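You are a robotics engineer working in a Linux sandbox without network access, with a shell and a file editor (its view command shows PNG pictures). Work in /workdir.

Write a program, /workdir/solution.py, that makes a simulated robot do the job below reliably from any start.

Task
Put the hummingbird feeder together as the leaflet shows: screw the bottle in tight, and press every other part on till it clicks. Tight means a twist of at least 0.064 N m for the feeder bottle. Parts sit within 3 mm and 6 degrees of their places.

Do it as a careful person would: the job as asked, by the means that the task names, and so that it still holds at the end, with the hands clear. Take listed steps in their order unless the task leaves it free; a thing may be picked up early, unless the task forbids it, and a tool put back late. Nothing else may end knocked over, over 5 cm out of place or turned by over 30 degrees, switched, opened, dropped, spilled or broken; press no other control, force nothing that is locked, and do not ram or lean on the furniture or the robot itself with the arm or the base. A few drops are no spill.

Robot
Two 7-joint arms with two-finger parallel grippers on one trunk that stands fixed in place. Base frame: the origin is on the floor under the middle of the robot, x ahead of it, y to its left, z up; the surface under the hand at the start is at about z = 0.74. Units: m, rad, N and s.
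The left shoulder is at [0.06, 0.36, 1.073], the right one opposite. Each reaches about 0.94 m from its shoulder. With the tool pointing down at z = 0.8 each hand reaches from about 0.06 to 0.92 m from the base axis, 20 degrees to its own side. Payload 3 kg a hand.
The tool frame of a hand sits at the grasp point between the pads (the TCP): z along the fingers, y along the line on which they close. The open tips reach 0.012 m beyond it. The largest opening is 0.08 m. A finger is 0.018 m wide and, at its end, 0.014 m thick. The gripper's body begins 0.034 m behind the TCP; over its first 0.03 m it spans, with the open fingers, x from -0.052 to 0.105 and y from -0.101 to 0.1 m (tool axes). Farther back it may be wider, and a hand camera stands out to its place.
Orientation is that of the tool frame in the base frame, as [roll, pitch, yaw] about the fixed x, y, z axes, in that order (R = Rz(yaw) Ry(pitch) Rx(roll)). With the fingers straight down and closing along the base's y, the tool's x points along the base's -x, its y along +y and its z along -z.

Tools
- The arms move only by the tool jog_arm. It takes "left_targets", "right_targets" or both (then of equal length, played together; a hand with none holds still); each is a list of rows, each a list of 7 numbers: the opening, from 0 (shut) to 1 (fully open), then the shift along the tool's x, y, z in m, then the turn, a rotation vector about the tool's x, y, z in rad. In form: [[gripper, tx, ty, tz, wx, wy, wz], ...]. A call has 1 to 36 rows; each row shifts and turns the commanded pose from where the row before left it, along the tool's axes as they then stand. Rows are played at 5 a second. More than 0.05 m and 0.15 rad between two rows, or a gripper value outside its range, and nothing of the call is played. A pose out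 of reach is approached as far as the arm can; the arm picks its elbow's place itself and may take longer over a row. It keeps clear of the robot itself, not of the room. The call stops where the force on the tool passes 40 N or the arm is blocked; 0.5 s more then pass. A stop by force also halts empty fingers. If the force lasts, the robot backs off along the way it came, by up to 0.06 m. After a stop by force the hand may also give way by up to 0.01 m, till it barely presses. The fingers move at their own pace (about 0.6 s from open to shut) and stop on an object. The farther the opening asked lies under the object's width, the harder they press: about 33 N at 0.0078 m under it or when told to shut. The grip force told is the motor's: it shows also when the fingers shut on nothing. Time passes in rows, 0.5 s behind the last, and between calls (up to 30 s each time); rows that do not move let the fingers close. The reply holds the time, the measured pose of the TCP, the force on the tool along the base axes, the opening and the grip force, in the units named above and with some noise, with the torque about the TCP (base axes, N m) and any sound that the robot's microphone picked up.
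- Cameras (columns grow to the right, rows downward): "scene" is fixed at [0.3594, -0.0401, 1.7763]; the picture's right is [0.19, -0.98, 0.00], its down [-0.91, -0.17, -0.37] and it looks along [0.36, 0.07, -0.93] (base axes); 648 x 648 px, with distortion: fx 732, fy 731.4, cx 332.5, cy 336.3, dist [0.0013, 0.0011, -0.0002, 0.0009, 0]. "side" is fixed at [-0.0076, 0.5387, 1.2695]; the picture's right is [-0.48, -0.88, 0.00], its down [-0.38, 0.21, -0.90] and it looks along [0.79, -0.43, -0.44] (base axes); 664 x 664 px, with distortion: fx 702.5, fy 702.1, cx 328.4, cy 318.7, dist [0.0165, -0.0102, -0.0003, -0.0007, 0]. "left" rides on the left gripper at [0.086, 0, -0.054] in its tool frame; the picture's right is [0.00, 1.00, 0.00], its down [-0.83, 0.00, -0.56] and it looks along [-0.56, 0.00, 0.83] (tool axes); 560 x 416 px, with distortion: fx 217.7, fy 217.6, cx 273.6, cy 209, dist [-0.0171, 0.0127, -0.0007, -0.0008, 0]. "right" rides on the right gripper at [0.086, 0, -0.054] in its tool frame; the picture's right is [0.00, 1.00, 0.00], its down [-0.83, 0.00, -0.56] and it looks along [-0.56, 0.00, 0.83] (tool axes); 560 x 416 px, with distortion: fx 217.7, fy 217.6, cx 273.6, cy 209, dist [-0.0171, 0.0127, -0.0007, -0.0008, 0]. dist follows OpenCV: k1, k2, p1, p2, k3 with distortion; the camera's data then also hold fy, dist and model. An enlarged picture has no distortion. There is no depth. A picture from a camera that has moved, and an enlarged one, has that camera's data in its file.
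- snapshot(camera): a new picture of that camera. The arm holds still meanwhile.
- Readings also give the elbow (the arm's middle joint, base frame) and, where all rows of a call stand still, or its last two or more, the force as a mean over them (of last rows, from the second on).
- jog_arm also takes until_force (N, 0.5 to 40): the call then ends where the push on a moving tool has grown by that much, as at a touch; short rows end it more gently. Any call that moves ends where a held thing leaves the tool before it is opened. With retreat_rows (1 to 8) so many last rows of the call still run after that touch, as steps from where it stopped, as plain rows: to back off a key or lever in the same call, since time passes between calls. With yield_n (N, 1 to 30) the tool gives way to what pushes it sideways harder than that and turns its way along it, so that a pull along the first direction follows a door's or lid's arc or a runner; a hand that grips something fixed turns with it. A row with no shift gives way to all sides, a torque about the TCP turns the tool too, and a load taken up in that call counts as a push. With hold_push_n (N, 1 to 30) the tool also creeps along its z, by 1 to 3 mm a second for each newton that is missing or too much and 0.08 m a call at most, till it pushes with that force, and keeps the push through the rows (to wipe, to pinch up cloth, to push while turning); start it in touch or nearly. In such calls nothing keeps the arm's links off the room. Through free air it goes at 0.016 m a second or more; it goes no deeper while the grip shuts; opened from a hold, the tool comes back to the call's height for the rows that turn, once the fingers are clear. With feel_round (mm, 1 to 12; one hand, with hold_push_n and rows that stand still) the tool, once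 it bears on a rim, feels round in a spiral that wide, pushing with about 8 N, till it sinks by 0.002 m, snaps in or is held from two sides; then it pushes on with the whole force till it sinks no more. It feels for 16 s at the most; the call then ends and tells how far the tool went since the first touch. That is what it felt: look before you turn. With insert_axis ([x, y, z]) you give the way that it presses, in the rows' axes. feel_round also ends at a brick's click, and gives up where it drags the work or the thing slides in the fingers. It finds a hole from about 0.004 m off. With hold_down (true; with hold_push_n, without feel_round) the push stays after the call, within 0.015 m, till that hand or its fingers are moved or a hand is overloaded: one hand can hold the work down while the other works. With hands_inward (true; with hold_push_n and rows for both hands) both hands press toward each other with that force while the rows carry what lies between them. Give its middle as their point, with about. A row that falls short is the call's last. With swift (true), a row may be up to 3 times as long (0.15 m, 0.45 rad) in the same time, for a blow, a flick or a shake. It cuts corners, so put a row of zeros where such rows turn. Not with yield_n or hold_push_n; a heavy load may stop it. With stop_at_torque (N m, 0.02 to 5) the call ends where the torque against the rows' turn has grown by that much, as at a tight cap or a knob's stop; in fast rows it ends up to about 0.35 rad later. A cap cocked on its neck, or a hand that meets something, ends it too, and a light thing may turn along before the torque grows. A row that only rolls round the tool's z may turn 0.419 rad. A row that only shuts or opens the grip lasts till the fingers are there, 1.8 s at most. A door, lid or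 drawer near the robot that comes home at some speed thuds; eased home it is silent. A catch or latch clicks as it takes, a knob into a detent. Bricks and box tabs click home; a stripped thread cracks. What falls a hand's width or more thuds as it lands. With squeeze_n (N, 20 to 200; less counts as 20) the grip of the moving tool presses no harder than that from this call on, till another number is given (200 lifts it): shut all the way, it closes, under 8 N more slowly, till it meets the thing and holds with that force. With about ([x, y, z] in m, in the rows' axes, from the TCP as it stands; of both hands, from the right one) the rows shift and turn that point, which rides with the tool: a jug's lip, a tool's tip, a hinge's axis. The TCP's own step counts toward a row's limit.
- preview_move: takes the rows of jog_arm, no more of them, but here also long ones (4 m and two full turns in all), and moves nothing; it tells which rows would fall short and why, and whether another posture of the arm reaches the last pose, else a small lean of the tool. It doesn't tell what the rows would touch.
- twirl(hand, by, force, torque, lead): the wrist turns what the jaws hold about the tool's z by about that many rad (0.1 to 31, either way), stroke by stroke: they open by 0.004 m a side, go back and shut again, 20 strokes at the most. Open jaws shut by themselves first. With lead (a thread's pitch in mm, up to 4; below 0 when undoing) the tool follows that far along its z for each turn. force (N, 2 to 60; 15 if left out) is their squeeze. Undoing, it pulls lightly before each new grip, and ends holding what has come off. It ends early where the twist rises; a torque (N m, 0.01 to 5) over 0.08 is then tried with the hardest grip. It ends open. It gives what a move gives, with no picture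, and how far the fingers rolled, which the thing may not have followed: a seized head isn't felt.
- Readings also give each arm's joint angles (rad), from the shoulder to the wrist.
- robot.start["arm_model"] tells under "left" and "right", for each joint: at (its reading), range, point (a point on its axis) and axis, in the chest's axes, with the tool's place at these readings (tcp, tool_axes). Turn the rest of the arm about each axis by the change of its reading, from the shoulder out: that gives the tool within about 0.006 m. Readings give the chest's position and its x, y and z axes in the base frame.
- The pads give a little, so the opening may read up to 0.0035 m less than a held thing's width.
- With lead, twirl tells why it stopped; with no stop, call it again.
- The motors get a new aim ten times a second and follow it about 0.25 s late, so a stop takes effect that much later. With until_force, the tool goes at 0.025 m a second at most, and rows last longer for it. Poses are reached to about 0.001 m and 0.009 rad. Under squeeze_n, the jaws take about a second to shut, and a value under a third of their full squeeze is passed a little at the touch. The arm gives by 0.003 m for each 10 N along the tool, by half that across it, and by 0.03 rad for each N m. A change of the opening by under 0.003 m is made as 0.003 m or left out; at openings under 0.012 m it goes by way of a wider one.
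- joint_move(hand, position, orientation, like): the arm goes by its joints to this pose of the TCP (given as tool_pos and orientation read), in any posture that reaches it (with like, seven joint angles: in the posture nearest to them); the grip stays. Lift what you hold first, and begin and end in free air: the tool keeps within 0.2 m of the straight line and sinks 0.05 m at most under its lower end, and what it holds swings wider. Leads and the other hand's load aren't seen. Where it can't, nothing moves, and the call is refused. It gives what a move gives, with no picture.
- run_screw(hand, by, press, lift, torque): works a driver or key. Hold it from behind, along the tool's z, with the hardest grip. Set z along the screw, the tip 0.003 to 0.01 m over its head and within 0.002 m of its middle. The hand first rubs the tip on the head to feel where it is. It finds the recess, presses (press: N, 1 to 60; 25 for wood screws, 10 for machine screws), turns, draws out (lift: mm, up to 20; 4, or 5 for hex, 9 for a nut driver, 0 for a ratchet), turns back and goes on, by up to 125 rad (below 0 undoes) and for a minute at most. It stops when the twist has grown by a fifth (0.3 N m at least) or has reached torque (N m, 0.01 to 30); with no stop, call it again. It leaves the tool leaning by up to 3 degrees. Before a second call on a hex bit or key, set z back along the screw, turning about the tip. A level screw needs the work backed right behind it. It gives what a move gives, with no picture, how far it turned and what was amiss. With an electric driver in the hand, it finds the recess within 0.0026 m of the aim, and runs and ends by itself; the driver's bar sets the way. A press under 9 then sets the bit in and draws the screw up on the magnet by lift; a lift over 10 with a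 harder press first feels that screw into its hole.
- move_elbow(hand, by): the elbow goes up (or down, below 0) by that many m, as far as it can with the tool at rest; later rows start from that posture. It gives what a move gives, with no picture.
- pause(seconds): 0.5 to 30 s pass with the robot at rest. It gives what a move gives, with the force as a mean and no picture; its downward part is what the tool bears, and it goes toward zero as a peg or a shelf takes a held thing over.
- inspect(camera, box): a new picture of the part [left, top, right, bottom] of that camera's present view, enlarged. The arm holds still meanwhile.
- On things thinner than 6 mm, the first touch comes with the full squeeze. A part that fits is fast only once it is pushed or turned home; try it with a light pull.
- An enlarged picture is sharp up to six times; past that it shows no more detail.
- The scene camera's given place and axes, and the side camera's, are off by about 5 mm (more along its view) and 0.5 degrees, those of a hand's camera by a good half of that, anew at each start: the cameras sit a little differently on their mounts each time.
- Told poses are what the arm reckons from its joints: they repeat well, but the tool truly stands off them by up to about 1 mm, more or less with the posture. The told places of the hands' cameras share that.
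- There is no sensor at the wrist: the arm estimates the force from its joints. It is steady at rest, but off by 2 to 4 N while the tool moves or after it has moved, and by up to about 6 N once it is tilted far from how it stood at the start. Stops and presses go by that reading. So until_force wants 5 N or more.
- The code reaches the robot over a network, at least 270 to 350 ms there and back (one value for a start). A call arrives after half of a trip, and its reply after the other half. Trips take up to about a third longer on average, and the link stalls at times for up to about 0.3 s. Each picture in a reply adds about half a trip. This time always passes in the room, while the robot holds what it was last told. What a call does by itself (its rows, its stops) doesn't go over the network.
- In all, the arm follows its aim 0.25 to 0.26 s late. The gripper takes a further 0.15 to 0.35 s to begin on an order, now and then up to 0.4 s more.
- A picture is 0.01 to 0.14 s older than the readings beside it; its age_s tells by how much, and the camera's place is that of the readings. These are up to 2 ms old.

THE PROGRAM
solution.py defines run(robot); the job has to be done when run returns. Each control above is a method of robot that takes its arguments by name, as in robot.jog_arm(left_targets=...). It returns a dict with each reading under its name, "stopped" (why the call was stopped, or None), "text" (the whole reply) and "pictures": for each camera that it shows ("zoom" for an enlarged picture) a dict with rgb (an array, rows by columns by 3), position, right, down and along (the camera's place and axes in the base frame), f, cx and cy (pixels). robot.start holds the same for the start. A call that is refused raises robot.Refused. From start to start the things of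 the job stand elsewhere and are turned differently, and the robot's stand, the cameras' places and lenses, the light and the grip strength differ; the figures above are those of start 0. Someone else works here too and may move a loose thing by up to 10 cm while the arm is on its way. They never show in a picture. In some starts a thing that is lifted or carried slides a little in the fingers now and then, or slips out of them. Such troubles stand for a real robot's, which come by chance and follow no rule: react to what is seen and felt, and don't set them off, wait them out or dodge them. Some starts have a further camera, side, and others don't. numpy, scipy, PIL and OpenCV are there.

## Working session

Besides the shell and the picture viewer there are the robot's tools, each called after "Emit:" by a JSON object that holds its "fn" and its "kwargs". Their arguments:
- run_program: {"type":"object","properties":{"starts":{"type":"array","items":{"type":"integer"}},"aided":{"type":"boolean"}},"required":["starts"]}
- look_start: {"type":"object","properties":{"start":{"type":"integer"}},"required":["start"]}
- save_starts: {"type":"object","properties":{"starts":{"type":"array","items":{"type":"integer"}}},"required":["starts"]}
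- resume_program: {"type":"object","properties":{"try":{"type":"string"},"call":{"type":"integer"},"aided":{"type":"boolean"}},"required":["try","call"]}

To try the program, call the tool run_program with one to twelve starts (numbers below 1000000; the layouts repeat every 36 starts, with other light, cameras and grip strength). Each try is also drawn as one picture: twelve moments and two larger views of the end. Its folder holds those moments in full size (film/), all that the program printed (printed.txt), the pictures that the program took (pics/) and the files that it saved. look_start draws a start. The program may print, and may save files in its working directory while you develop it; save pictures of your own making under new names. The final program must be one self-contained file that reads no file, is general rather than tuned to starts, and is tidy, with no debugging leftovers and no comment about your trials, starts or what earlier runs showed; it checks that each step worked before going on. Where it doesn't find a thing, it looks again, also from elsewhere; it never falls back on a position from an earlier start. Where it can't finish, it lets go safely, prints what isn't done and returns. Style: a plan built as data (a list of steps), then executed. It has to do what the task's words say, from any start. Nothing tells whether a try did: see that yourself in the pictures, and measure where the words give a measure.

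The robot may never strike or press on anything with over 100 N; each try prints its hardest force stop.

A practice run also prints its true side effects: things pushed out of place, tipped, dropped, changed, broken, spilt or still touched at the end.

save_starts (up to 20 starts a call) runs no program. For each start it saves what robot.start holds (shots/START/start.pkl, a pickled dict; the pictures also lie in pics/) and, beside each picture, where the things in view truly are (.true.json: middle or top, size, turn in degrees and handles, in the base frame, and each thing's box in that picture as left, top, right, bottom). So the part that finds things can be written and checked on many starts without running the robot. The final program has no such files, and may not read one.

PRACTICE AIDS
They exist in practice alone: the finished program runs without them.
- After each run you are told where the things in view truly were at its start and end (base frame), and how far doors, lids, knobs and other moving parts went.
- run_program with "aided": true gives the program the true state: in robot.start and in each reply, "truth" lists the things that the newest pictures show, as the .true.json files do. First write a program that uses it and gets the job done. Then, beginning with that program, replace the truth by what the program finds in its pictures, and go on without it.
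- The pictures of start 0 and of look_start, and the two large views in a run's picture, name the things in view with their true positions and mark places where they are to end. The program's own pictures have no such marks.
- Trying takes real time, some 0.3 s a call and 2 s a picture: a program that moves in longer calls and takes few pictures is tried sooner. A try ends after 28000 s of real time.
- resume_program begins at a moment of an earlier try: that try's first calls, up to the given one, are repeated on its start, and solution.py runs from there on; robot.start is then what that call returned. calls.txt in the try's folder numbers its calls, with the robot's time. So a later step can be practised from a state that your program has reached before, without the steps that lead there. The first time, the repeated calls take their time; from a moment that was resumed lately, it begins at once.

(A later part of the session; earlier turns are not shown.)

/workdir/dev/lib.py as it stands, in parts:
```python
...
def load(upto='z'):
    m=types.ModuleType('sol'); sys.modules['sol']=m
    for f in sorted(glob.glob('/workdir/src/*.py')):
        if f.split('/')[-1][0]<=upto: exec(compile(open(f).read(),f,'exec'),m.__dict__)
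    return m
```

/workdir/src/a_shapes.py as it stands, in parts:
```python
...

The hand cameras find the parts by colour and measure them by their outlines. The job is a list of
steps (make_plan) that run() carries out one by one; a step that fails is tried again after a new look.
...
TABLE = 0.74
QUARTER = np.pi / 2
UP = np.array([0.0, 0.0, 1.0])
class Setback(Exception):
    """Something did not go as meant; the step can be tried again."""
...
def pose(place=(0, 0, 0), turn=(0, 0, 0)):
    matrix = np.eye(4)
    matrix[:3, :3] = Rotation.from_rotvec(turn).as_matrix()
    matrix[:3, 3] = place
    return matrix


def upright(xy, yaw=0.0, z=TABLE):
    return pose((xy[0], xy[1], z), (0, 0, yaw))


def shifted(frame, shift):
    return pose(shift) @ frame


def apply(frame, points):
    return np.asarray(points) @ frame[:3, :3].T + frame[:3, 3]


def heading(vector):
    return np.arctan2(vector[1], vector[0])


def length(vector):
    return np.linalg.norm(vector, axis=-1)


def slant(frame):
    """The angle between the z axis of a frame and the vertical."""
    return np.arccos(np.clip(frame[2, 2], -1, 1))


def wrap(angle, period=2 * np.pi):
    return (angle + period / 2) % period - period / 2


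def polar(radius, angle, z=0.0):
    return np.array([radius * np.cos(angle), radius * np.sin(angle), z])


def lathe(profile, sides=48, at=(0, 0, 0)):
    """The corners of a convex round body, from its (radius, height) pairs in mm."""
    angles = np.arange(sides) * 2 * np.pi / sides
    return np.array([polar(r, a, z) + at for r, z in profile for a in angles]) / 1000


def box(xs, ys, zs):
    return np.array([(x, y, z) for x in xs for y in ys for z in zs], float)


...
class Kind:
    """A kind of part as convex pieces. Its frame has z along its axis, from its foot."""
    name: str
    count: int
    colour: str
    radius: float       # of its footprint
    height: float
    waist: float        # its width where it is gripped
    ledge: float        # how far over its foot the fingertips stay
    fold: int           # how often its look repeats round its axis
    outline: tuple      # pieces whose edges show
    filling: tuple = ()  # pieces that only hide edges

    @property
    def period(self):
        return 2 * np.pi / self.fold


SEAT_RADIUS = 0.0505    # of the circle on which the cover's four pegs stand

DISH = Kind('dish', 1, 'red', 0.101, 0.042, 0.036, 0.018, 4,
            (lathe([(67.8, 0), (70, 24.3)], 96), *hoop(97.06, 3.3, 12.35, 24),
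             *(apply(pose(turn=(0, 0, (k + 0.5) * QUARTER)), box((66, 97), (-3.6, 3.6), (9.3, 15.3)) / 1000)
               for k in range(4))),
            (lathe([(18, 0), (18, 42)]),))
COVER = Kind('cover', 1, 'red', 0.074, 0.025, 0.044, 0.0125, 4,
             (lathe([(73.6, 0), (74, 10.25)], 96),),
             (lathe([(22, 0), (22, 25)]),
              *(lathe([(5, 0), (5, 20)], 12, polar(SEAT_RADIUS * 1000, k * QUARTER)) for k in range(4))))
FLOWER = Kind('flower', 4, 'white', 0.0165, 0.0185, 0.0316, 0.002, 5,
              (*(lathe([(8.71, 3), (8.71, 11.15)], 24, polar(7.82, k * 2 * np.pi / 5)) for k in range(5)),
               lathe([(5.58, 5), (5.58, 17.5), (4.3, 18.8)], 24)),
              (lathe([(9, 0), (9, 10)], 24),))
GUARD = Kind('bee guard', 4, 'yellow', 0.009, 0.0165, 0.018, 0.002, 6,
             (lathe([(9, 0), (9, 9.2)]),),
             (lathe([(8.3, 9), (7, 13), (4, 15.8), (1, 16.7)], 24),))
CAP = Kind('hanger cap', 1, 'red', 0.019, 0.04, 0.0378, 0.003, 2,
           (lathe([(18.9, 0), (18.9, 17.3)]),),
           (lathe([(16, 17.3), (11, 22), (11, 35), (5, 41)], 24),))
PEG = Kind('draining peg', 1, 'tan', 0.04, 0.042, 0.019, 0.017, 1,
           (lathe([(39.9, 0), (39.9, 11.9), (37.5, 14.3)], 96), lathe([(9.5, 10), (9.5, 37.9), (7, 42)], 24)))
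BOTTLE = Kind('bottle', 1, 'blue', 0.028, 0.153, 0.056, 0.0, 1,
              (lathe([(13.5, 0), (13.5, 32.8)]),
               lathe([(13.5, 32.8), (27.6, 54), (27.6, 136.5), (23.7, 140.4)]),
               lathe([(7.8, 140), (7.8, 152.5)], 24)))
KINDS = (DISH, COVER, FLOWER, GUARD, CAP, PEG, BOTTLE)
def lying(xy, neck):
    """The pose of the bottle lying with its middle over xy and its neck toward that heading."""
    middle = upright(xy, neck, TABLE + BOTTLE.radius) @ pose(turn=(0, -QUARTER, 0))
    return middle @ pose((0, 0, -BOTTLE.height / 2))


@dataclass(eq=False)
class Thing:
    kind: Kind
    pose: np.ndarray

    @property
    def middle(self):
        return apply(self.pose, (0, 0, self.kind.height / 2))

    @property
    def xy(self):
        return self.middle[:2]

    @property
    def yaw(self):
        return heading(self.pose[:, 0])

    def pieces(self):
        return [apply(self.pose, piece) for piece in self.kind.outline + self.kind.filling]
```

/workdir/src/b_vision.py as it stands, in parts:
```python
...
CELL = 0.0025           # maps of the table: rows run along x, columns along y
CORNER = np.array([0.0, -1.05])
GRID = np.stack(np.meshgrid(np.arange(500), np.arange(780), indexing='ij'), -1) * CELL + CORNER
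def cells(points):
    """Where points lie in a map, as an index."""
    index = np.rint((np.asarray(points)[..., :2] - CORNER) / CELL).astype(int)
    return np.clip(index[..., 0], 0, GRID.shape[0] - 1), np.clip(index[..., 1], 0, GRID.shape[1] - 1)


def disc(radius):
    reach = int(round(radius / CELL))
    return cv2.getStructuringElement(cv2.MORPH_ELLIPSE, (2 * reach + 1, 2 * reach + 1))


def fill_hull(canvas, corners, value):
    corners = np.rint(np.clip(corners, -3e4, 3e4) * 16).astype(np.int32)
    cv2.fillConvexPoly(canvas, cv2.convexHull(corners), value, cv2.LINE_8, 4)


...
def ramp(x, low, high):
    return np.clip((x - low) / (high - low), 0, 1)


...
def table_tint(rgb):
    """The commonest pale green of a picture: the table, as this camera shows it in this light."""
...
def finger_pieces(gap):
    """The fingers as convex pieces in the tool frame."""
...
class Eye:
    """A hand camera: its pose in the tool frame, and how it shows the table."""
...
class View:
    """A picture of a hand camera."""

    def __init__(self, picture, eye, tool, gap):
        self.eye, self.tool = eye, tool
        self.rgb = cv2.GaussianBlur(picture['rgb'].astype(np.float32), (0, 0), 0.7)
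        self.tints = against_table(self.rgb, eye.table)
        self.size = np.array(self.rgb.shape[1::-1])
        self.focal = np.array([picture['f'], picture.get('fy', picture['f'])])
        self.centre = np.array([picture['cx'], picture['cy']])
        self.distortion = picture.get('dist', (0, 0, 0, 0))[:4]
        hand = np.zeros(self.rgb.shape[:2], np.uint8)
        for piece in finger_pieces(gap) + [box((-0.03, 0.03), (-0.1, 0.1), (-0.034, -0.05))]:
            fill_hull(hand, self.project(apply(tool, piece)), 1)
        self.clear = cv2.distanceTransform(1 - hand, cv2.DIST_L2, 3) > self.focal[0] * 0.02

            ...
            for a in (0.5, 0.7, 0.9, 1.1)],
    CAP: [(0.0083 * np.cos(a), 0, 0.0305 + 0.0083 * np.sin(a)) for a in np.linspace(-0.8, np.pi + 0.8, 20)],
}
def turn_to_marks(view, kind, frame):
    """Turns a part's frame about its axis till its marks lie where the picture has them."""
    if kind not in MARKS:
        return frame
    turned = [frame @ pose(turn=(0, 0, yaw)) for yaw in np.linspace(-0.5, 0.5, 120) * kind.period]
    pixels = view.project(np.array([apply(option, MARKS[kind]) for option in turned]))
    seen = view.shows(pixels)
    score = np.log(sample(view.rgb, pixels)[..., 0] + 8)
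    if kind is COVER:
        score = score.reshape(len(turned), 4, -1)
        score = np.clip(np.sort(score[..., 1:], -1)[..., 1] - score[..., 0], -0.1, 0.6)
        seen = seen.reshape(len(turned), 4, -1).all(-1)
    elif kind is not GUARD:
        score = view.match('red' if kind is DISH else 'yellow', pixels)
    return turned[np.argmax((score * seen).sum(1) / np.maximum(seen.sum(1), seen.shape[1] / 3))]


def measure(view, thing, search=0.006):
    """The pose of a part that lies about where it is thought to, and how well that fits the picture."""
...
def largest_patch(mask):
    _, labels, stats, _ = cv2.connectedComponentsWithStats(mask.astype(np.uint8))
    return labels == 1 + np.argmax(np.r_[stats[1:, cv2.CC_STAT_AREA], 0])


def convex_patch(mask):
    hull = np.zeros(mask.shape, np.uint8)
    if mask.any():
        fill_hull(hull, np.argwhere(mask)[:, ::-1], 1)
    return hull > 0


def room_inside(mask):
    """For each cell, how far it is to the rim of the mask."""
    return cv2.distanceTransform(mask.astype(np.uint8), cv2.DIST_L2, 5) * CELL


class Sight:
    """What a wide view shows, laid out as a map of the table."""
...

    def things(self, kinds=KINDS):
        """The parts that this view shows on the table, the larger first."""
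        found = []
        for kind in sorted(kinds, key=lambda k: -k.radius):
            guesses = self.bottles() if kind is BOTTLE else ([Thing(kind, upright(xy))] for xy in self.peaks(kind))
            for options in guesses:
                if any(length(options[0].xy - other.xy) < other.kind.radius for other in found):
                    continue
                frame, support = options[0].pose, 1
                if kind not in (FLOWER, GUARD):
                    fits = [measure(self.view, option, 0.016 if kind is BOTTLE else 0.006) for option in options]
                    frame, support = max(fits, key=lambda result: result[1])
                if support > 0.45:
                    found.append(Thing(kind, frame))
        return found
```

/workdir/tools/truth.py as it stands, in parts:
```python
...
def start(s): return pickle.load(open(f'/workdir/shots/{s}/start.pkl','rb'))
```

View /tmp/a.png

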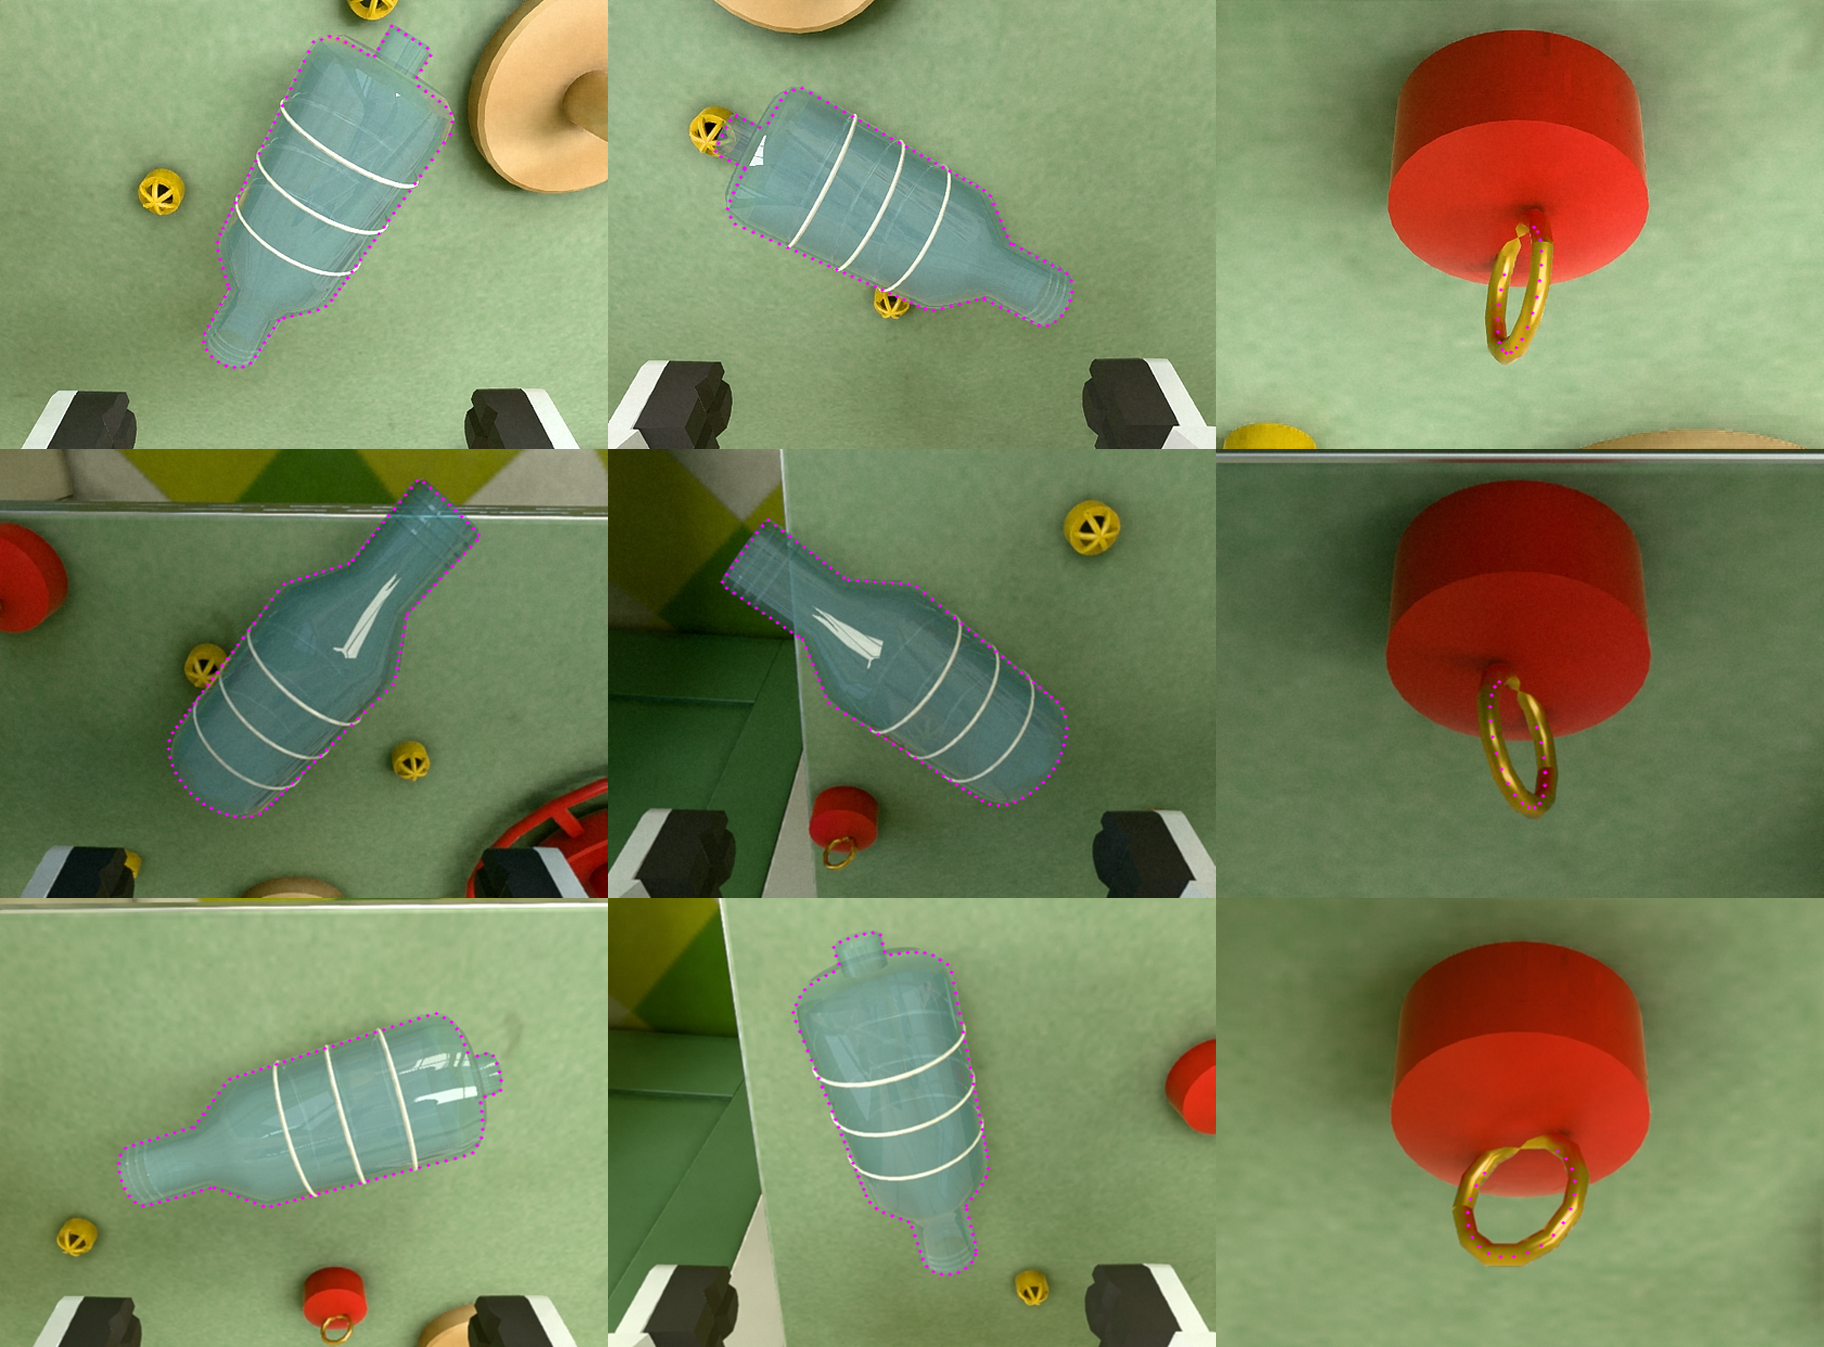

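```bash
cd /workdir && python3 - <<'E'
s=open('src/b_vision.py').read()
s=s.replace("CAP: [(0.0083 * np.cos(a), 0, 0.0305 + 0.0083 * np.sin(a)) for a in np.linspace(-0.8, np.pi + 0.8, 20)],","CAP: [(0.0087 * np.cos(a), 0, 0.03 + 0.0087 * np.sin(a)) for a in np.linspace(-0.8, np.pi + 0.8, 20)],")
s=s.replace("""    turned = [frame @ pose(turn=(0, 0, yaw)) for yaw in np.linspace(-0.5, 0.5, 120) * kind.period]
""","""    phases = np.linspace(-np.pi, np.pi, 120, endpoint=False)
    turned = [frame @ pose(turn=(0, 0, phase / kind.fold)) for phase in phases]
""")
s=s.replace("""    return turned[np.argmax((score * seen).sum(1) / np.maximum(seen.sum(1), seen.shape[1] / 3))]
""","""    score = (score * seen).sum(1) / np.maximum(seen.sum(1), seen.shape[1] / 3)
    crest = np.maximum(score - 0.7 * score.max() - 0.3 * np.median(score), 0)
    crest *= np.cos(phases - phases[np.argmax(score)]) > 0.3
    return frame @ pose(turn=(0, 0, np.angle(crest @ np.exp(1j * phases)) / kind.fold))
""")
open('src/b_vision.py','w').write(s)
E
python3 dev/t_fit.py | grep -E "^   .*(cap|guard|cover)" | grep True
cat > src/c_arm.py <<'E'


# ---------------------------------------------------------------- the arms

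WIDEST = 0.08
DOWNWARD = pose(turn=(0, np.pi, 0))


def hand_pose(place, yaw=0.0, lean=(0, 0)):
    """The tool pointing down, turned by yaw (at 0 its camera faces ahead), then swung toward lean, by its length."""
    return pose(place, (lean[1], -lean[0], 0)) @ pose(turn=(0, 0, yaw)) @ DOWNWARD


def hand_yaw(tool):
    return np.arctan2(-tool[..., 1, 0] - tool[..., 0, 1], tool[..., 1, 1] - tool[..., 0, 0])


def hand_lean(tool):
    return polar(np.pi - slant(tool), heading(tool[:, 2]))[:2]


class Arm:
    """One arm with its gripper and camera. What it holds is its load, posed in the tool frame."""

    def __init__(self, robot, name):
        self.robot, self.name = robot, name
        self.side = 1 if name == 'left' else -1
        self.shoulder = np.add(robot.start['chest position'], robot.start['arm_model'][name]['point'][1])
        self.rest = hand_pose((0.36, 0.42 * self.side, 1.05))
        self.read(robot.start)
        self.opening, self.load, self.calibrated = WIDEST, None, False
        picture = robot.start['pictures'][name]
        camera = pose(picture['position'])
        camera[:3, :3] = Rotation.from_matrix(np.c_[picture['right'], picture['down'], picture['along']]).as_matrix()
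        self.eye = Eye(np.linalg.inv(self.tool) @ camera, table_tint(picture['rgb']))

    def read(self, reply):
        turn = Rotation.from_euler('xyz', reply[f'{self.name}_orientation']).as_rotvec()
        self.tool = pose(reply[f'{self.name}_tool_pos'], turn)
        self.gap, self.push = reply[f'{self.name}_finger_gap'], reply[f'{self.name}_ft_force'][2]
        return reply

    def bearing(self, places):
        return heading(np.moveaxis(places[..., :2] - self.shoulder[:2], -1, 0))

    def spin(self, tools):
        """How far the wrist is turned from the middle of its range."""
        return wrap(hand_yaw(tools) - self.bearing(tools[..., :3, 3]) + self.side * np.pi / 4)

    def strain(self, tools):
        """0 for an easy pose, more toward the ends of the arm's reach and the wrist's turn, inf beyond them."""
        axis = tools[..., :3, 2]
        to_shoulder = self.shoulder - tools[..., :3, 3] + 0.207 * axis
        along = np.sum(to_shoulder * axis, -1)
        stretch = np.hypot(length(to_shoulder - along[..., None] * axis) - 0.088, along)
        spin = np.abs(self.spin(tools))
        strain = ramp(stretch, 0.62, 0.705) ** 2 + 0.4 * ramp(spin, 1.0, 2.6) ** 2
        return np.where((stretch < 0.705) & (stretch > 0.26) & (spin < 2.6), strain, np.inf)

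    def rows(self, stations, step=0.04, start=None):
        """Rows for jog_arm that lead through these poses, turning the way that the wrist can."""
        poses = [self.tool if start is None else start]
        for end in stations:
            begin = poses[-1]
            turn = self.spin(end) - self.spin(begin) + wrap(self.bearing(end[:3, 3]) - self.bearing(begin[:3, 3]))
            shift, swing = end[:3, 3] - begin[:3, 3], hand_lean(end) - hand_lean(begin)
            count = int(max(length(shift) / step, np.hypot(turn, length(swing)) / 0.115)) + 1
            poses += [hand_pose(begin[:3, 3] + shift * t, hand_yaw(begin) + turn * t, hand_lean(begin) + swing * t)
                      for t in np.arange(1, count + 1) / count]
        steps = [np.linalg.inv(a) @ b for a, b in zip(poses, poses[1:])]
        return [(*s[:3, 3], *Rotation.from_matrix(s[:3, :3]).as_rotvec()) for s in steps]

    def targets(self, rows):
        return {f'{self.name}_targets': [[self.opening / WIDEST, *map(float, row)] for row in rows]}

    def jog(self, rows=(), rest=0, **options):
        """Plays rows, then that many that stand still, and returns the last reply."""
        rows = [*rows, *[(0,) * 6] * rest]
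        for first in range(0, len(rows), 36):
            reply = self.read(self.robot.jog_arm(**self.targets(rows[first:first + 36]), **options))
            if self.load and self.gap < self.load.kind.waist - 0.008:
                name, self.load = self.load.kind.name, None
                raise Setback(f'the {name} slipped out of the fingers')
            if reply['stopped']:
                break
        return reply

    def move(self, *stations, step=0.04, **options):
        stopped = self.jog(self.rows(stations, step), rest=2, **options)['stopped']
        if stopped:
            raise Setback(f'the {self.name} arm {stopped}')

    def reaches(self, *stations):
        """Whether the robot finds that the arm can follow this way."""
        rows = self.rows(stations)
        stride = -(-len(rows) // 36)
        joined = []
        for first in range(0, len(rows), stride):
            step = np.linalg.multi_dot([np.eye(4), *(pose(row[:3], row[3:]) for row in rows[first:first + stride])])
            joined.append((*step[:3, 3], *Rotation.from_matrix(step[:3, :3]).as_rotvec()))
        try:
            return 'every row is in reach' in self.robot.preview_move(**self.targets(joined))['text']
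        except self.robot.Refused:
            return False

    def set_fingers(self, opening):
        self.opening = min(opening, WIDEST)
        self.jog(rest=1)

    def touch(self, goal, beyond=0.004):
        """Goes toward a pose, and a little lower, till something is felt. Returns how far over it that was."""
        stopped = self.jog(self.rows([shifted(goal, -beyond * UP)], 0.002), rest=2, until_force=6)['stopped']
        return self.tool[2, 3] - goal[2, 3] if stopped else None

    def look(self):
        reply = self.read(self.robot.snapshot(camera=self.name))
        return View(reply['pictures'][self.name], self.eye, self.tool, self.gap)
E
```

```text
   ('feeder cover', 'left', True) (-0.6,0.7,-0°,1.00) (-0.2,0.9,-0°,1.00) (-0.3,0.3,0°,1.00) (0.2,0.6,0°,0.75) (-0.7,0.8,-0°,1.00)
   ('bee guard', 'right', True) (-0.1,0.4,0°,1.00) (-0.3,1.0,-1°,1.00) (-0.0,0.4,-0°,1.00) (0.5,-0.2,-2°,0.98) (-0.3,0.3,-1°,0.95)
   ('hanger cap', 'right', True) (0.0,-0.7,2°,0.97) (-0.1,0.1,2°,1.00) (-0.1,-0.5,-0°,0.93) (0.1,-0.6,3°,0.95) (-0.4,-0.5,4°,1.00)
   ('bee guard', 'right', True) (-0.0,-0.8,1°,1.00) (-0.1,-0.5,0°,0.94) (0.1,-0.7,2°,1.00) (0.6,-0.8,-1°,0.92) (0.6,-0.7,0°,1.00)
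   ('hanger cap', 'right', True) (-0.5,-0.6,5°,0.97) (-0.4,0.1,-3°,1.00) (-0.2,-0.2,2°,0.94) (-0.1,-0.5,-3°,0.98) (0.1,-0.8,-1°,1.00)
   ('feeder cover', 'left', True) (-1.0,-0.5,-0°,1.00) (-0.7,0.1,0°,1.00) (-0.6,-0.8,0°,1.00) (0.0,0.4,-0°,0.81) (-0.9,-0.6,-0°,1.00)
   ('bee guard', 'right', True) (0.8,-0.5,-0°,0.96) (0.5,0.5,-1°,1.00) (0.7,-0.4,-0°,1.00) (1.3,-0.3,-2°,0.96) (1.4,-0.3,-1°,1.00)
   ('hanger cap', 'right', True) (0.6,-0.7,-3°,0.94) (0.8,-0.1,-12°,1.00) (0.7,-2.0,-2°,0.95) (1.0,-0.3,-0°,0.89) (0.6,-0.6,-18°,1.00)
```

```bash
cd /workdir && python3 - <<'E'
s=open('src/a_shapes.py').read()
s=s.replace("""class Thing:
    kind: Kind
    pose: np.ndarray
""","""class Thing:
    kind: Kind
    pose: np.ndarray
    doubt: float = 0.001    # how far its place may be off
    sightings: int = 1
""")
s=s.replace("""    def pieces(self):""","""    @property
    def lies(self):
        return slant(self.pose) > 0.8

    def moved(self, frame):
        return Thing(self.kind, frame @ self.pose)

    def pieces(self):""")
s=s.replace("0.056, 0.0, 1,","0.056, 0.115, 1,")
open('src/a_shapes.py','w').write(s)
s=open('src/b_vision.py').read()
s=s.replace("def __init__(self, picture, eye, tool, gap):","def __init__(self, picture, eye, tool, gap, load=None):")
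s=s.replace("""        for piece in finger_pieces(gap) + [box((-0.03, 0.03), (-0.1, 0.1), (-0.034, -0.05))]:
""","""        palm = box((-0.03, 0.03), (-0.1, 0.1), (-0.034, -0.05))
        for piece in [palm, *finger_pieces(gap), *(load.pieces() if load else ())]:
""")
s=s.replace("found.append(Thing(kind, frame))","found.append(Thing(kind, frame, 0.025 * length(frame[:3, 3] - self.view.origin)))")
s=s.replace("""    def things(self, kinds=KINDS):""","""    def lacks(self, thing):
        \"\"\"Whether the table shows bare where this thing should be.\"\"\"
        spot = length(GRID - thing.xy) < 0.6 * thing.kind.radius + thing.doubt + 0.004
        return self.bare[spot].mean() > 0.8 and self.layers[thing.kind.colour][spot].mean() < 0.02

    def things(self, kinds=KINDS):""")
open('src/b_vision.py','w').write(s)
s=open('src/c_arm.py').read()
s=s.replace("self.eye, self.tool, self.gap)","self.eye, self.tool, self.gap, self.load)")
s=s.replace("self.opening, self.load, self.calibrated = WIDEST, None, False","self.opening, self.load, self.calibrated, self.clicked = WIDEST, None, False, False")
s=s.replace("""            if self.load and self.gap""","""            self.clicked |= any(word in reply['text'].partition('heard')[2] for word in ('snap', 'click'))
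            if self.load and self.gap""")
open('src/c_arm.py','w').write(s)
E
cat > src/d_bench.py <<'E'


# ---------------------------------------------------------------- what is where

PALM = np.vstack((box(np.linspace(-0.035, 0.035, 8), np.linspace(-0.102, 0.102, 21), (-0.034,)),
                  box((-0.035, 0.035), np.linspace(-0.102, 0.102, 11), (-0.06, -0.1)),
                  box(np.linspace(0.065, 0.105, 5), (-0.02, -0.007, 0.007, 0.02), (-0.044,)),
                  box((0.115,), (-0.02, 0, 0.02), (-0.06, -0.08)),
                  lathe([(60, -120), (75, -170), (75, -250)], 16)))
FOREARM = box((0.05, 0.09, 0.13, 0.17), np.linspace(-0.08, 0.08, 7), (-0.07,))


def finger_points(gap):
    return np.array([(x, side * (gap / 2 + share * thick), z) for side in (-1, 1)
                     for z, thick in ((0.012, 0.014), (-0.007, 0.017), (-0.02, 0.023))
                     for x in np.linspace(-0.009, 0.009, 4) for share in np.linspace(0, 1, 4)])


def carried(frames, points):
    """The points as each of many frames holds them."""
    return np.einsum('nij,pj->npi', frames[:, :3, :3], points) + frames[:, None, :3, 3]


def relief(things):
    """A map of how high the things stand."""
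    heights = np.zeros(GRID.shape[:2], np.float32)
    for piece in sorted((piece for thing in things for piece in thing.pieces()), key=lambda p: p[:, 2].max()):
        fill_hull(heights, (piece[:, 1::-1] - CORNER[::-1]) / CELL, float(piece[:, 2].max()))
    return heights


class Bench:
    """What is known of the table: its top, what rises behind it, the loose things and the parts on the dish."""

    def __init__(self):
        self.things, self.fitted = [], []
        self.margin = self.backdrop = self.site = None

    def all(self, kind):
        return sorted((t for t in self.things if t.kind is kind), key=lambda t: -t.sightings)

    def due(self, kind):
        return kind.count - sum(part.kind is kind for part in self.fitted)

    def missing(self, kinds=KINDS):
        return [kind for kind in kinds if len(self.all(kind)) < self.due(kind)]

    def drop(self, thing):
        self.things = [t for t in self.things if t is not thing]

    def standing(self, without=()):
        """All that stands in the way, the parts on the dish too."""
        things = [t for t in self.things if t not in without]
        return things + [part.moved(dish.pose) for dish in self.all(DISH)[:1] if dish in things for part in self.fitted]

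    def chart(self, sights):
        """Maps the table top. What ends it, as seen from the robot, is taken to rise steeply."""
        bare, seen = sum(s.bare * 1 for s in sights), sum(s.seen * 1 for s in sights)
        top = cv2.morphologyEx((bare > 0.45 * seen).astype(np.uint8), cv2.MORPH_OPEN, disc(0.008))
        self.margin = room_inside(convex_patch(largest_patch(top)))
        for sight in sights:
            self.note(sight)
        top |= (room_inside(relief(self.things) == 0) < 0.04) & (bare > 0) | (relief(self.things) > 0)
        top = largest_patch(cv2.morphologyEx(top, cv2.MORPH_CLOSE, disc(0.025))) & (self.margin > 0)
        top = ~largest_patch(~top)
        self.margin = room_inside(top)
        radius, sector = length(GRID), ((heading(np.moveaxis(GRID, -1, 0)) + np.pi) / 0.01).astype(int)
        near, far = np.full((2, sector.max() + 1), np.inf)
        np.minimum.at(near, sector[top], radius[top])
        beyond = ~top & (radius > near[sector] + 0.08)
        np.minimum.at(far, sector[beyond], radius[beyond])
        depth = radius - far[sector]
        self.backdrop = np.where(depth > 0, TABLE + 2 * depth, 0).astype(np.float32)

    def note(self, sight):
        """Takes in what a view shows: things that are new, that have moved or that are gone."""
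        kinds = [kind for kind in KINDS if self.due(kind) and kind is not BOTTLE]
        if self.due(BOTTLE) and all(bottle.lies for bottle in self.all(BOTTLE)):
            kinds.append(BOTTLE)
        self.things = [thing for thing in self.things if not sight.lacks(thing)]
        for new in sight.things(kinds):
            same = [t for t in self.all(new.kind) if length(t.xy - new.xy) < 2 * new.kind.radius + 0.006]
            covered = any(t.kind.radius > new.kind.radius > length(t.xy - new.xy) - t.kind.radius + 0.009
                          for t in self.things)
            if same:
                self.update(same[0], new.pose, new.doubt)
            elif self.margin[cells(new.xy)] > 0.012 and not covered:
                self.things.append(new)

    @staticmethod
    def update(thing, frame, doubt):
        """Gives a thing a newly seen pose, unless the old one was surer and still agrees."""
        new = Thing(thing.kind, frame)
        thing.sightings += 1
        if doubt <= thing.doubt or length(new.xy - thing.xy) > doubt + thing.doubt:
            if thing.kind is DISH:
                frame = upright(new.xy, thing.yaw + wrap(new.yaw - thing.yaw, QUARTER))
            thing.pose, thing.doubt = frame, doubt

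    def risk(self, arm, tools, gap, target=None, without=()):
        """For each tool pose: 0 if the hand is well clear of everything, more if it is close, inf if it would touch."""
        others = np.maximum(relief(self.standing((target, *without))), self.backdrop)
        everything = np.maximum(relief(self.standing(without)), np.maximum(self.backdrop, TABLE))
        wrists = tools[:, :3, 3] - 0.207 * tools[:, :3, 2]
        forearms = np.array([upright(w, arm.bearing(w) + np.pi, w[2]) for w in wrists])
        fingers = carried(tools, finger_points(gap))
        body = np.hstack((carried(tools, PALM), carried(forearms, FOREARM)))
        risk = np.zeros(len(tools))
        for spare, price in ((0.0025, np.inf), (0.0075, 0.6), (0.0125, 0.3), (0.02, 0.15)):
            touches = np.any(fingers[..., 2] < cv2.dilate(others, disc(spare))[cells(fingers)] + 0.0005, 1)
            wider = cv2.dilate(everything, disc(spare + 0.005))
            touches |= np.any(body[..., 2] < wider[cells(body)] + min(0.6 * spare, 0.004), 1)
            risk[touches] += price
        return risk

    def room(self, without=()):
        """For each cell, how far it is to the nearest thing or to the place that is kept for the dish."""
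        free = relief(self.standing(without)) == 0
        if self.site is not None:
            free &= length(GRID - self.site) > DISH.radius + 0.005
        return room_inside(free)


def grips(thing):
    """The tool poses that grip a part."""
    kind = thing.kind
    if thing.lies:
        neck = heading(-thing.pose[:, 2])
        return np.array([hand_pose(apply(thing.pose, (0, 0, along)) + 0.004 * UP, neck + side, polar(tilt, neck)[:2])
                         for along in (0.08, 0.095, 0.118) for side in (0, np.pi)
                         for tilt in np.radians((-30, -20, -10, 0, 10, 20, 30))])
    yaws = np.radians(np.arange(0, 360, 15))
    if kind is FLOWER:
        yaws = thing.yaw + QUARTER + np.arange(10) * kind.period / 2
    if kind is COVER:
        yaws = thing.yaw + np.radians([a + b for a in (45, 135, 225, 315) for b in (-15, 0, 15)])
    return np.array([hand_pose(apply(thing.pose, (0, 0, kind.ledge + 0.012 * np.cos(tilt) + 0.009 * abs(np.sin(tilt)))),
                               yaw, polar(tilt, yaw)[:2])
                     for yaw in yaws for tilt in np.radians((0, -7, 7, -14, 14, -21, 21, -28, -35, -42))])


def upending_grips(frame):
    """The grips on the lying bottle from which the hand can stand it on its neck, which its camera then sees."""
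    neck = heading(-frame[:, 2])
    return np.array([hand_pose(apply(frame, (0, 0, 0.118)) + 0.004 * UP, neck + np.pi, polar(tilt, neck)[:2])
                     for tilt in np.radians((30, 25, 20))])
E
cat > src/e_hands.py <<'E'


# ---------------------------------------------------------------- handling parts

EASY_REACH = 0.72       # from a shoulder, for work on the dish
PLUMB_REACH = 0.77      # from a shoulder, with the fingers straight down
ON_PEG = 0.0143         # the height of the bottle's mouth on the draining peg


def opening_for(kind):
    return kind.waist + (0.016 if kind is BOTTLE else 0.01)


def angle_between(a, b):
    return np.arccos(np.clip((np.einsum('...ij,...ij', a[..., :3, :3], b[..., :3, :3]) - 1) / 2, -1, 1))


class Hands:
    """Looking, reaching, picking up and putting down, with either arm."""

    def __init__(self, robot):
        self.arms = [Arm(robot, 'left'), Arm(robot, 'right')]
        self.bench = Bench()

    # getting about

    def route(self, arm, goal):
        """Up, across over whatever is near the way, and down."""
        body = np.vstack((finger_points(arm.gap), PALM, *(arm.load.pieces() if arm.load else ())))
        hang = max(tool[2, 3] - apply(tool, body)[:, 2].min() for tool in (arm.tool, goal))
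        way = np.linspace(arm.tool[:2, 3], goal[:2, 3], 20)
        tops = [piece[:, 2].max() for thing in self.bench.standing() for piece in thing.pieces()
                if length(way - thing.xy).min() < thing.kind.radius + 0.2]
        cruise = max([TABLE + 0.02, *tops]) + hang + 0.012
        return [shifted(tool, max(cruise - tool[2, 3], 0) * UP) for tool in (arm.tool, goal)] + [goal]

    def park(self, arm):
        if length(arm.tool[:3, 3] - arm.rest[:3, 3]) > 0.02:
            arm.move(*self.route(arm, arm.rest))

    def travel(self, arm, goal):
        for other in self.arms:
            if other is not arm:
                self.park(other)
        arm.move(*self.route(arm, goal))

    def easiest(self, arm, tools, costs, tries=6):
        """The cheapest of these tool poses that the arm can get to, with its index; None if there is none."""
        costs = costs + arm.strain(tools) + 0.12 * angle_between(tools, arm.tool)
        for index in np.argsort(costs)[:tries]:
            if np.isfinite(costs[index]) and arm.reaches(*self.route(arm, tools[index])):
                return index
        return None

    def near(self, xy, reach):
        """The arms that have this place within that distance, the nearer first."""
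        arms = sorted(self.arms, key=lambda arm: length(arm.shoulder[:2] - xy))
        return [arm for arm in arms if length(arm.shoulder[:2] - xy) <= reach]

    # looking

    def survey(self):
        """Looks over the table from above, with both hands, and maps it."""
        sights = []
        for arm in self.arms:
            for x, y, yaw in ((0.54, 0.06, -0.1), (0.54, 0.34, 0.0), (0.4, 0.44, 0.8))[::arm.side]:
                yaw *= arm.side
                self.travel(arm, hand_pose((x, y * arm.side, 1.05), yaw, polar(-0.2, yaw)[:2]))
                sights.append(Sight(arm.look()))
        self.bench.things = []
        self.bench.chart(sights)
        self.search(KINDS)

    def search(self, kinds, around=None):
        """Looks from other places and sides till all loose things of these kinds are found."""
        spots = GRID[::64, ::64][self.bench.margin[::64, ::64] > 0.02]
        spots = np.vstack((spots, *(t.xy + polar(0.06, k * QUARTER)[:2] for t in self.bench.all(BOTTLE) for k in range(4))))
        here = np.mean([t.xy for t in self.bench.things] or spots, 0) if around is None else around
        for index, xy in enumerate([here, *sorted(spots, key=lambda spot: length(spot - here))[:20]]):
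            if not self.bench.missing(kinds):
                return
            arm = self.near(xy, np.inf)[0]
            tools = np.array([hand_pose(self.drawn_in(arm, xy, 1.0), arm.bearing(xy) + turn) for turn in (0, 1.2, -1.2)])
            costs = self.bench.risk(arm, tools, WIDEST) + (np.arange(3) != index % 3)
            choice = self.easiest(arm, tools, costs)
            if choice is not None:
                self.travel(arm, tools[choice])
                self.bench.note(Sight(arm.look()))

    def find(self, kind):
        """The loose things of a kind, looked for again if need be."""
        if not self.bench.all(kind):
            self.search([kind])
        if not self.bench.all(kind):
            raise Setback(f'no {kind.name} is in sight')
        return self.bench.all(kind)[:self.bench.due(kind)]

    @staticmethod
    def drawn_in(arm, xy, z, reach=EASY_REACH):
        return polar(np.clip(length(xy - arm.shoulder[:2]), 0.35, reach), arm.bearing(xy), z) + (*arm.shoulder[:2], 0)

    def identify(self, arm, thing, view):
        """Measures a thing in a near view. If it is not there, looks for it and gives up this attempt."""
        frame, support = measure(view, thing)
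        if support < 0.6:
            self.bench.note(Sight(view))
            frame, support = measure(view, thing)
        if support < (0.4 if thing.kind is BOTTLE else 0.5):
            self.bench.drop(thing)
            if not arm.load:
                self.search([thing.kind], thing.xy)
            raise Setback(f'the {thing.kind.name} is not where it was')
        self.bench.update(thing, frame, 0.0)
        thing.doubt = 0.001
        if thing not in self.bench.things:
            self.bench.things.append(thing)

    def calibrate(self, arm):
        """Finds how a hand's camera sits on its mount, from views of a large part all round."""
        if arm.calibrated:
            return
        target = min(self.find(DISH)[:1] + self.bench.all(COVER)[:1], key=lambda t: length(t.xy - arm.shoulder[:2]))
        views, turns = [], ((1.3, 0.87), (0.0, 0.91), (-1.3, 0.87), (-2.6, 0.9), (0.0, 0.86))
        for turn, z in turns:
            tools = np.array([hand_pose(self.drawn_in(arm, target.xy, z, reach), arm.bearing(target.xy) + turn * arm.side)
                              for reach in (0.75, 0.7)])
            choice = self.easiest(arm, tools, self.bench.risk(arm, tools, WIDEST) + (0, 1))
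            if choice is not None:
                self.travel(arm, tools[choice])
                views.append(arm.look())
        self.bench.note(Sight(views[-1]))
        frame, support, mount = fit(views, target, search=0.012, calibrate=True)
        if len(views) < 3 or support < 0.7:
            raise Setback(f'the {arm.name} camera could not be checked against the {target.kind.name}')
        arm.eye.mount, arm.calibrated = mount, True
        self.bench.update(target, frame, 0.001)

    def inspect(self, arm, thing):
        """Goes over a thing to measure it."""
        z = thing.middle[2] + thing.kind.height / 2 + 0.07
        tools = np.array([hand_pose(self.drawn_in(arm, thing.xy, z, PLUMB_REACH), arm.bearing(thing.xy) + turn)
                          for turn in (0, 0.8, -0.8)])
        choice = self.easiest(arm, tools, self.bench.risk(arm, tools, WIDEST))
        if choice is None:
            raise Setback(f'no view of the {thing.kind.name}')
        self.travel(arm, tools[choice])
        self.identify(arm, thing, arm.look())

    # picking up

    def grip_costs(self, arm, thing, tools, lean, without=()):
        tilt = np.pi - np.arccos(np.clip(tools[:, 2, 2], -1, 1))
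        costs = self.bench.risk(arm, tools, opening_for(thing.kind), thing, without) + arm.strain(tools)
        costs += 5 * length(tools[:, :2, 3] - thing.xy)
        return np.where(tilt <= lean + 0.01, costs + 2.5 * tilt, np.inf)

    def can_grip(self, thing, arms, lean=np.inf, without=(), tools=None):
        """The arm that grips a thing best, leaning no more than that; None if none can."""
        tools = grips(thing) if tools is None else tools
        costs = [self.grip_costs(arm, thing, tools, lean, without).min() for arm in arms]
        return arms[np.argmin(costs)] if np.isfinite(costs).any() else None

    def pick(self, arm, thing, lean=np.inf, options=grips):
        """Looks at a thing from just over it, grips it and lifts it."""
        def choose():
            tools = options(thing)
            choice = self.easiest(arm, tools, self.grip_costs(arm, thing, tools, lean) - np.minimum(arm.strain(tools), 9))
            if choice is None:
                raise Setback(f'no way to grip the {thing.kind.name}')
            return tools[choice]

        self.calibrate(arm)
        arm.opening = WIDEST
        standoff = 0.06 if thing.kind.height < 0.1 and thing.kind.radius < 0.03 else 0.09
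        for _ in range(3):
            lookout = shifted(choose(), standoff * UP)
            self.travel(arm, lookout)
            view = arm.look()
            self.bench.note(Sight(view))
            self.identify(arm, thing, view)
            grip = choose()
            if length(grip[:2, 3] - lookout[:2, 3]) < 0.03:
                break
        arm.opening = opening_for(thing.kind)
        top = max(piece[:, 2].max() for piece in thing.pieces())
        above = shifted(grip, (top + 0.018 - grip[2, 3]) * UP)
        arm.move(*self.route(arm, above)[:2] if angle_between(grip, arm.tool) > 0.1 else (), above)
        arm.move(grip, step=0.005, until_force=10)
        arm.set_fingers(0)
        if abs(arm.gap - thing.kind.waist + 0.001) > 0.004:
            raise Setback(f'the fingers did not close on the {thing.kind.name}')
        arm.load = thing.moved(np.linalg.inv(arm.tool))
        arm.load.pose[1, 3] -= arm.load.middle[1]
        self.bench.drop(thing)
        arm.move(shifted(arm.tool, 0.035 * UP), step=0.015)

    def check_load(self, arm, view):
        """Measures how the load sits in the fingers, as it may have slid."""
        load = arm.load
        for play, search in (((0.001, 0.0005, 0.001, 0.005, 0.015, 0.05), 0.004),
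                             ((0.005, 0.0005, 0.005, 0.005, 0.15, 0.1), 0.012)):
            frame, support = fit([view], load.moved(view.tool), play, view.tool[:3, :3], search, held=True)
            if support > 0.5:
                load.pose = np.linalg.inv(view.tool) @ frame
                return
        raise Setback(f'the {load.kind.name} has shifted in the fingers')

    # putting down

    def holds(self, arm, frames):
        """The tool poses that bring the load into these poses, and the risk of each."""
        tools = frames @ np.linalg.inv(arm.load.pose)
        return tools, self.bench.risk(arm, tools, opening_for(arm.load.kind))

    def free_poses(self, kind, merit):
        """Poses on clear table for a part, with their costs; merit rates poses for what is to come."""
        spots = GRID[::8, ::8][self.bench.margin[::8, ::8] > kind.radius + 0.02]
        turned = [lying((0, 0), yaw) if kind is BOTTLE else upright((0, 0), yaw) for yaw in np.arange(12) * np.pi / 6]
        frames = np.tile(turned, (len(spots), 1, 1))
        frames[:, :2, 3] += np.repeat(spots, len(turned), 0)
        corners = np.vstack(kind.outline)
        footprint = cells(carried(frames, np.vstack([corners[::len(corners) // 30] * (k, k, 1) for k in (0, 0.5, 1)])))
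        room = np.minimum(self.bench.room(), self.bench.margin + 0.01)[footprint].min(1)
        costs = np.where(room > 0.02, 20 * np.maximum(0.07 - room, 0), np.inf) + merit(frames)
        return frames, costs

    def put_down(self, arm, frames, costs):
        """Sets the load down in the best of these poses."""
        kind = arm.load.kind
        costs = costs + 3 * length(frames[:, :2, 3] - arm.tool[:2, 3])
        best = np.argsort(costs + arm.strain(frames @ np.linalg.inv(arm.load.pose)))[:300]
        tools, risk = self.holds(arm, frames[best])
        choice = self.easiest(arm, tools, costs[best] + risk, 12)
        if choice is None:
            raise Setback(f'no place to put the {kind.name}')
        self.travel(arm, shifted(tools[choice], 0.025 * UP))
        over = arm.touch(tools[choice])
        if over is None or over > 0.012:
            raise Setback(f'the {kind.name} did not come down on the table')
        self.bench.things.append(Thing(kind, frames[best][choice], 0.004, 5))
        self.let_go(arm)

    def let_go(self, arm, rise=0.05):
        arm.load = None
        if arm.opening == 0:
            arm.set_fingers(arm.gap + 0.012)
        arm.move(shifted(arm.tool, rise * UP), step=0.015)

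    def handy(self, frames):
        """Rates poses by how easily an arm that works on the dish takes a part from there."""
        arms = self.near(self.bench.site, EASY_REACH + 0.03) or self.arms
        reach = np.min([np.abs(length(frames[:, :2, 3] - arm.shoulder[:2]) - 0.58) for arm in arms], 0)
        return 30 * np.maximum(reach - 0.12, 0) + 8 * np.maximum(0.2 - length(frames[:, :2, 3] - self.bench.site), 0)

    def upendable(self, frames):
        """Rates poses of the lying bottle by how easily it is stood on the peg from there."""
        arm = self.near(self.find(PEG)[0].xy, np.inf)[0]
        sample_pose = lying((0, 0), 0)
        strain = arm.strain(frames @ np.linalg.inv(sample_pose) @ upending_grips(sample_pose)[1])
        return 3 * np.minimum(strain, 3)

    def make_grippable(self, thing):
        """Returns an arm that can grip the thing, after moving a neighbour if that is in the way."""
        arm = self.can_grip(thing, self.arms)
        neighbours = sorted((t for t in self.bench.things if t is not thing and t.kind not in (DISH, PEG)),
                            key=lambda t: length(t.xy - thing.xy))[:3]
        for neighbour in neighbours if arm is None else ():
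            if self.can_grip(thing, self.arms, without=[neighbour]) and self.can_grip(neighbour, self.arms):
                self.shift(neighbour)
                return self.can_grip(thing, self.arms)
        return arm

    def shift(self, thing):
        """Moves a loose part to a clear and handy place."""
        arm = self.make_grippable(thing)
        if arm is None:
            raise Setback(f'the {thing.kind.name} is out of reach')
        self.pick(arm, thing)
        self.put_aside(arm)

    def put_aside(self, arm):
        kind = arm.load.kind
        self.put_down(arm, *self.free_poses(kind, self.upendable if kind is BOTTLE else self.handy))
E
cat > src/f_job.py <<'E'


# ---------------------------------------------------------------- the job

@dataclass(frozen=True)
class Seat:
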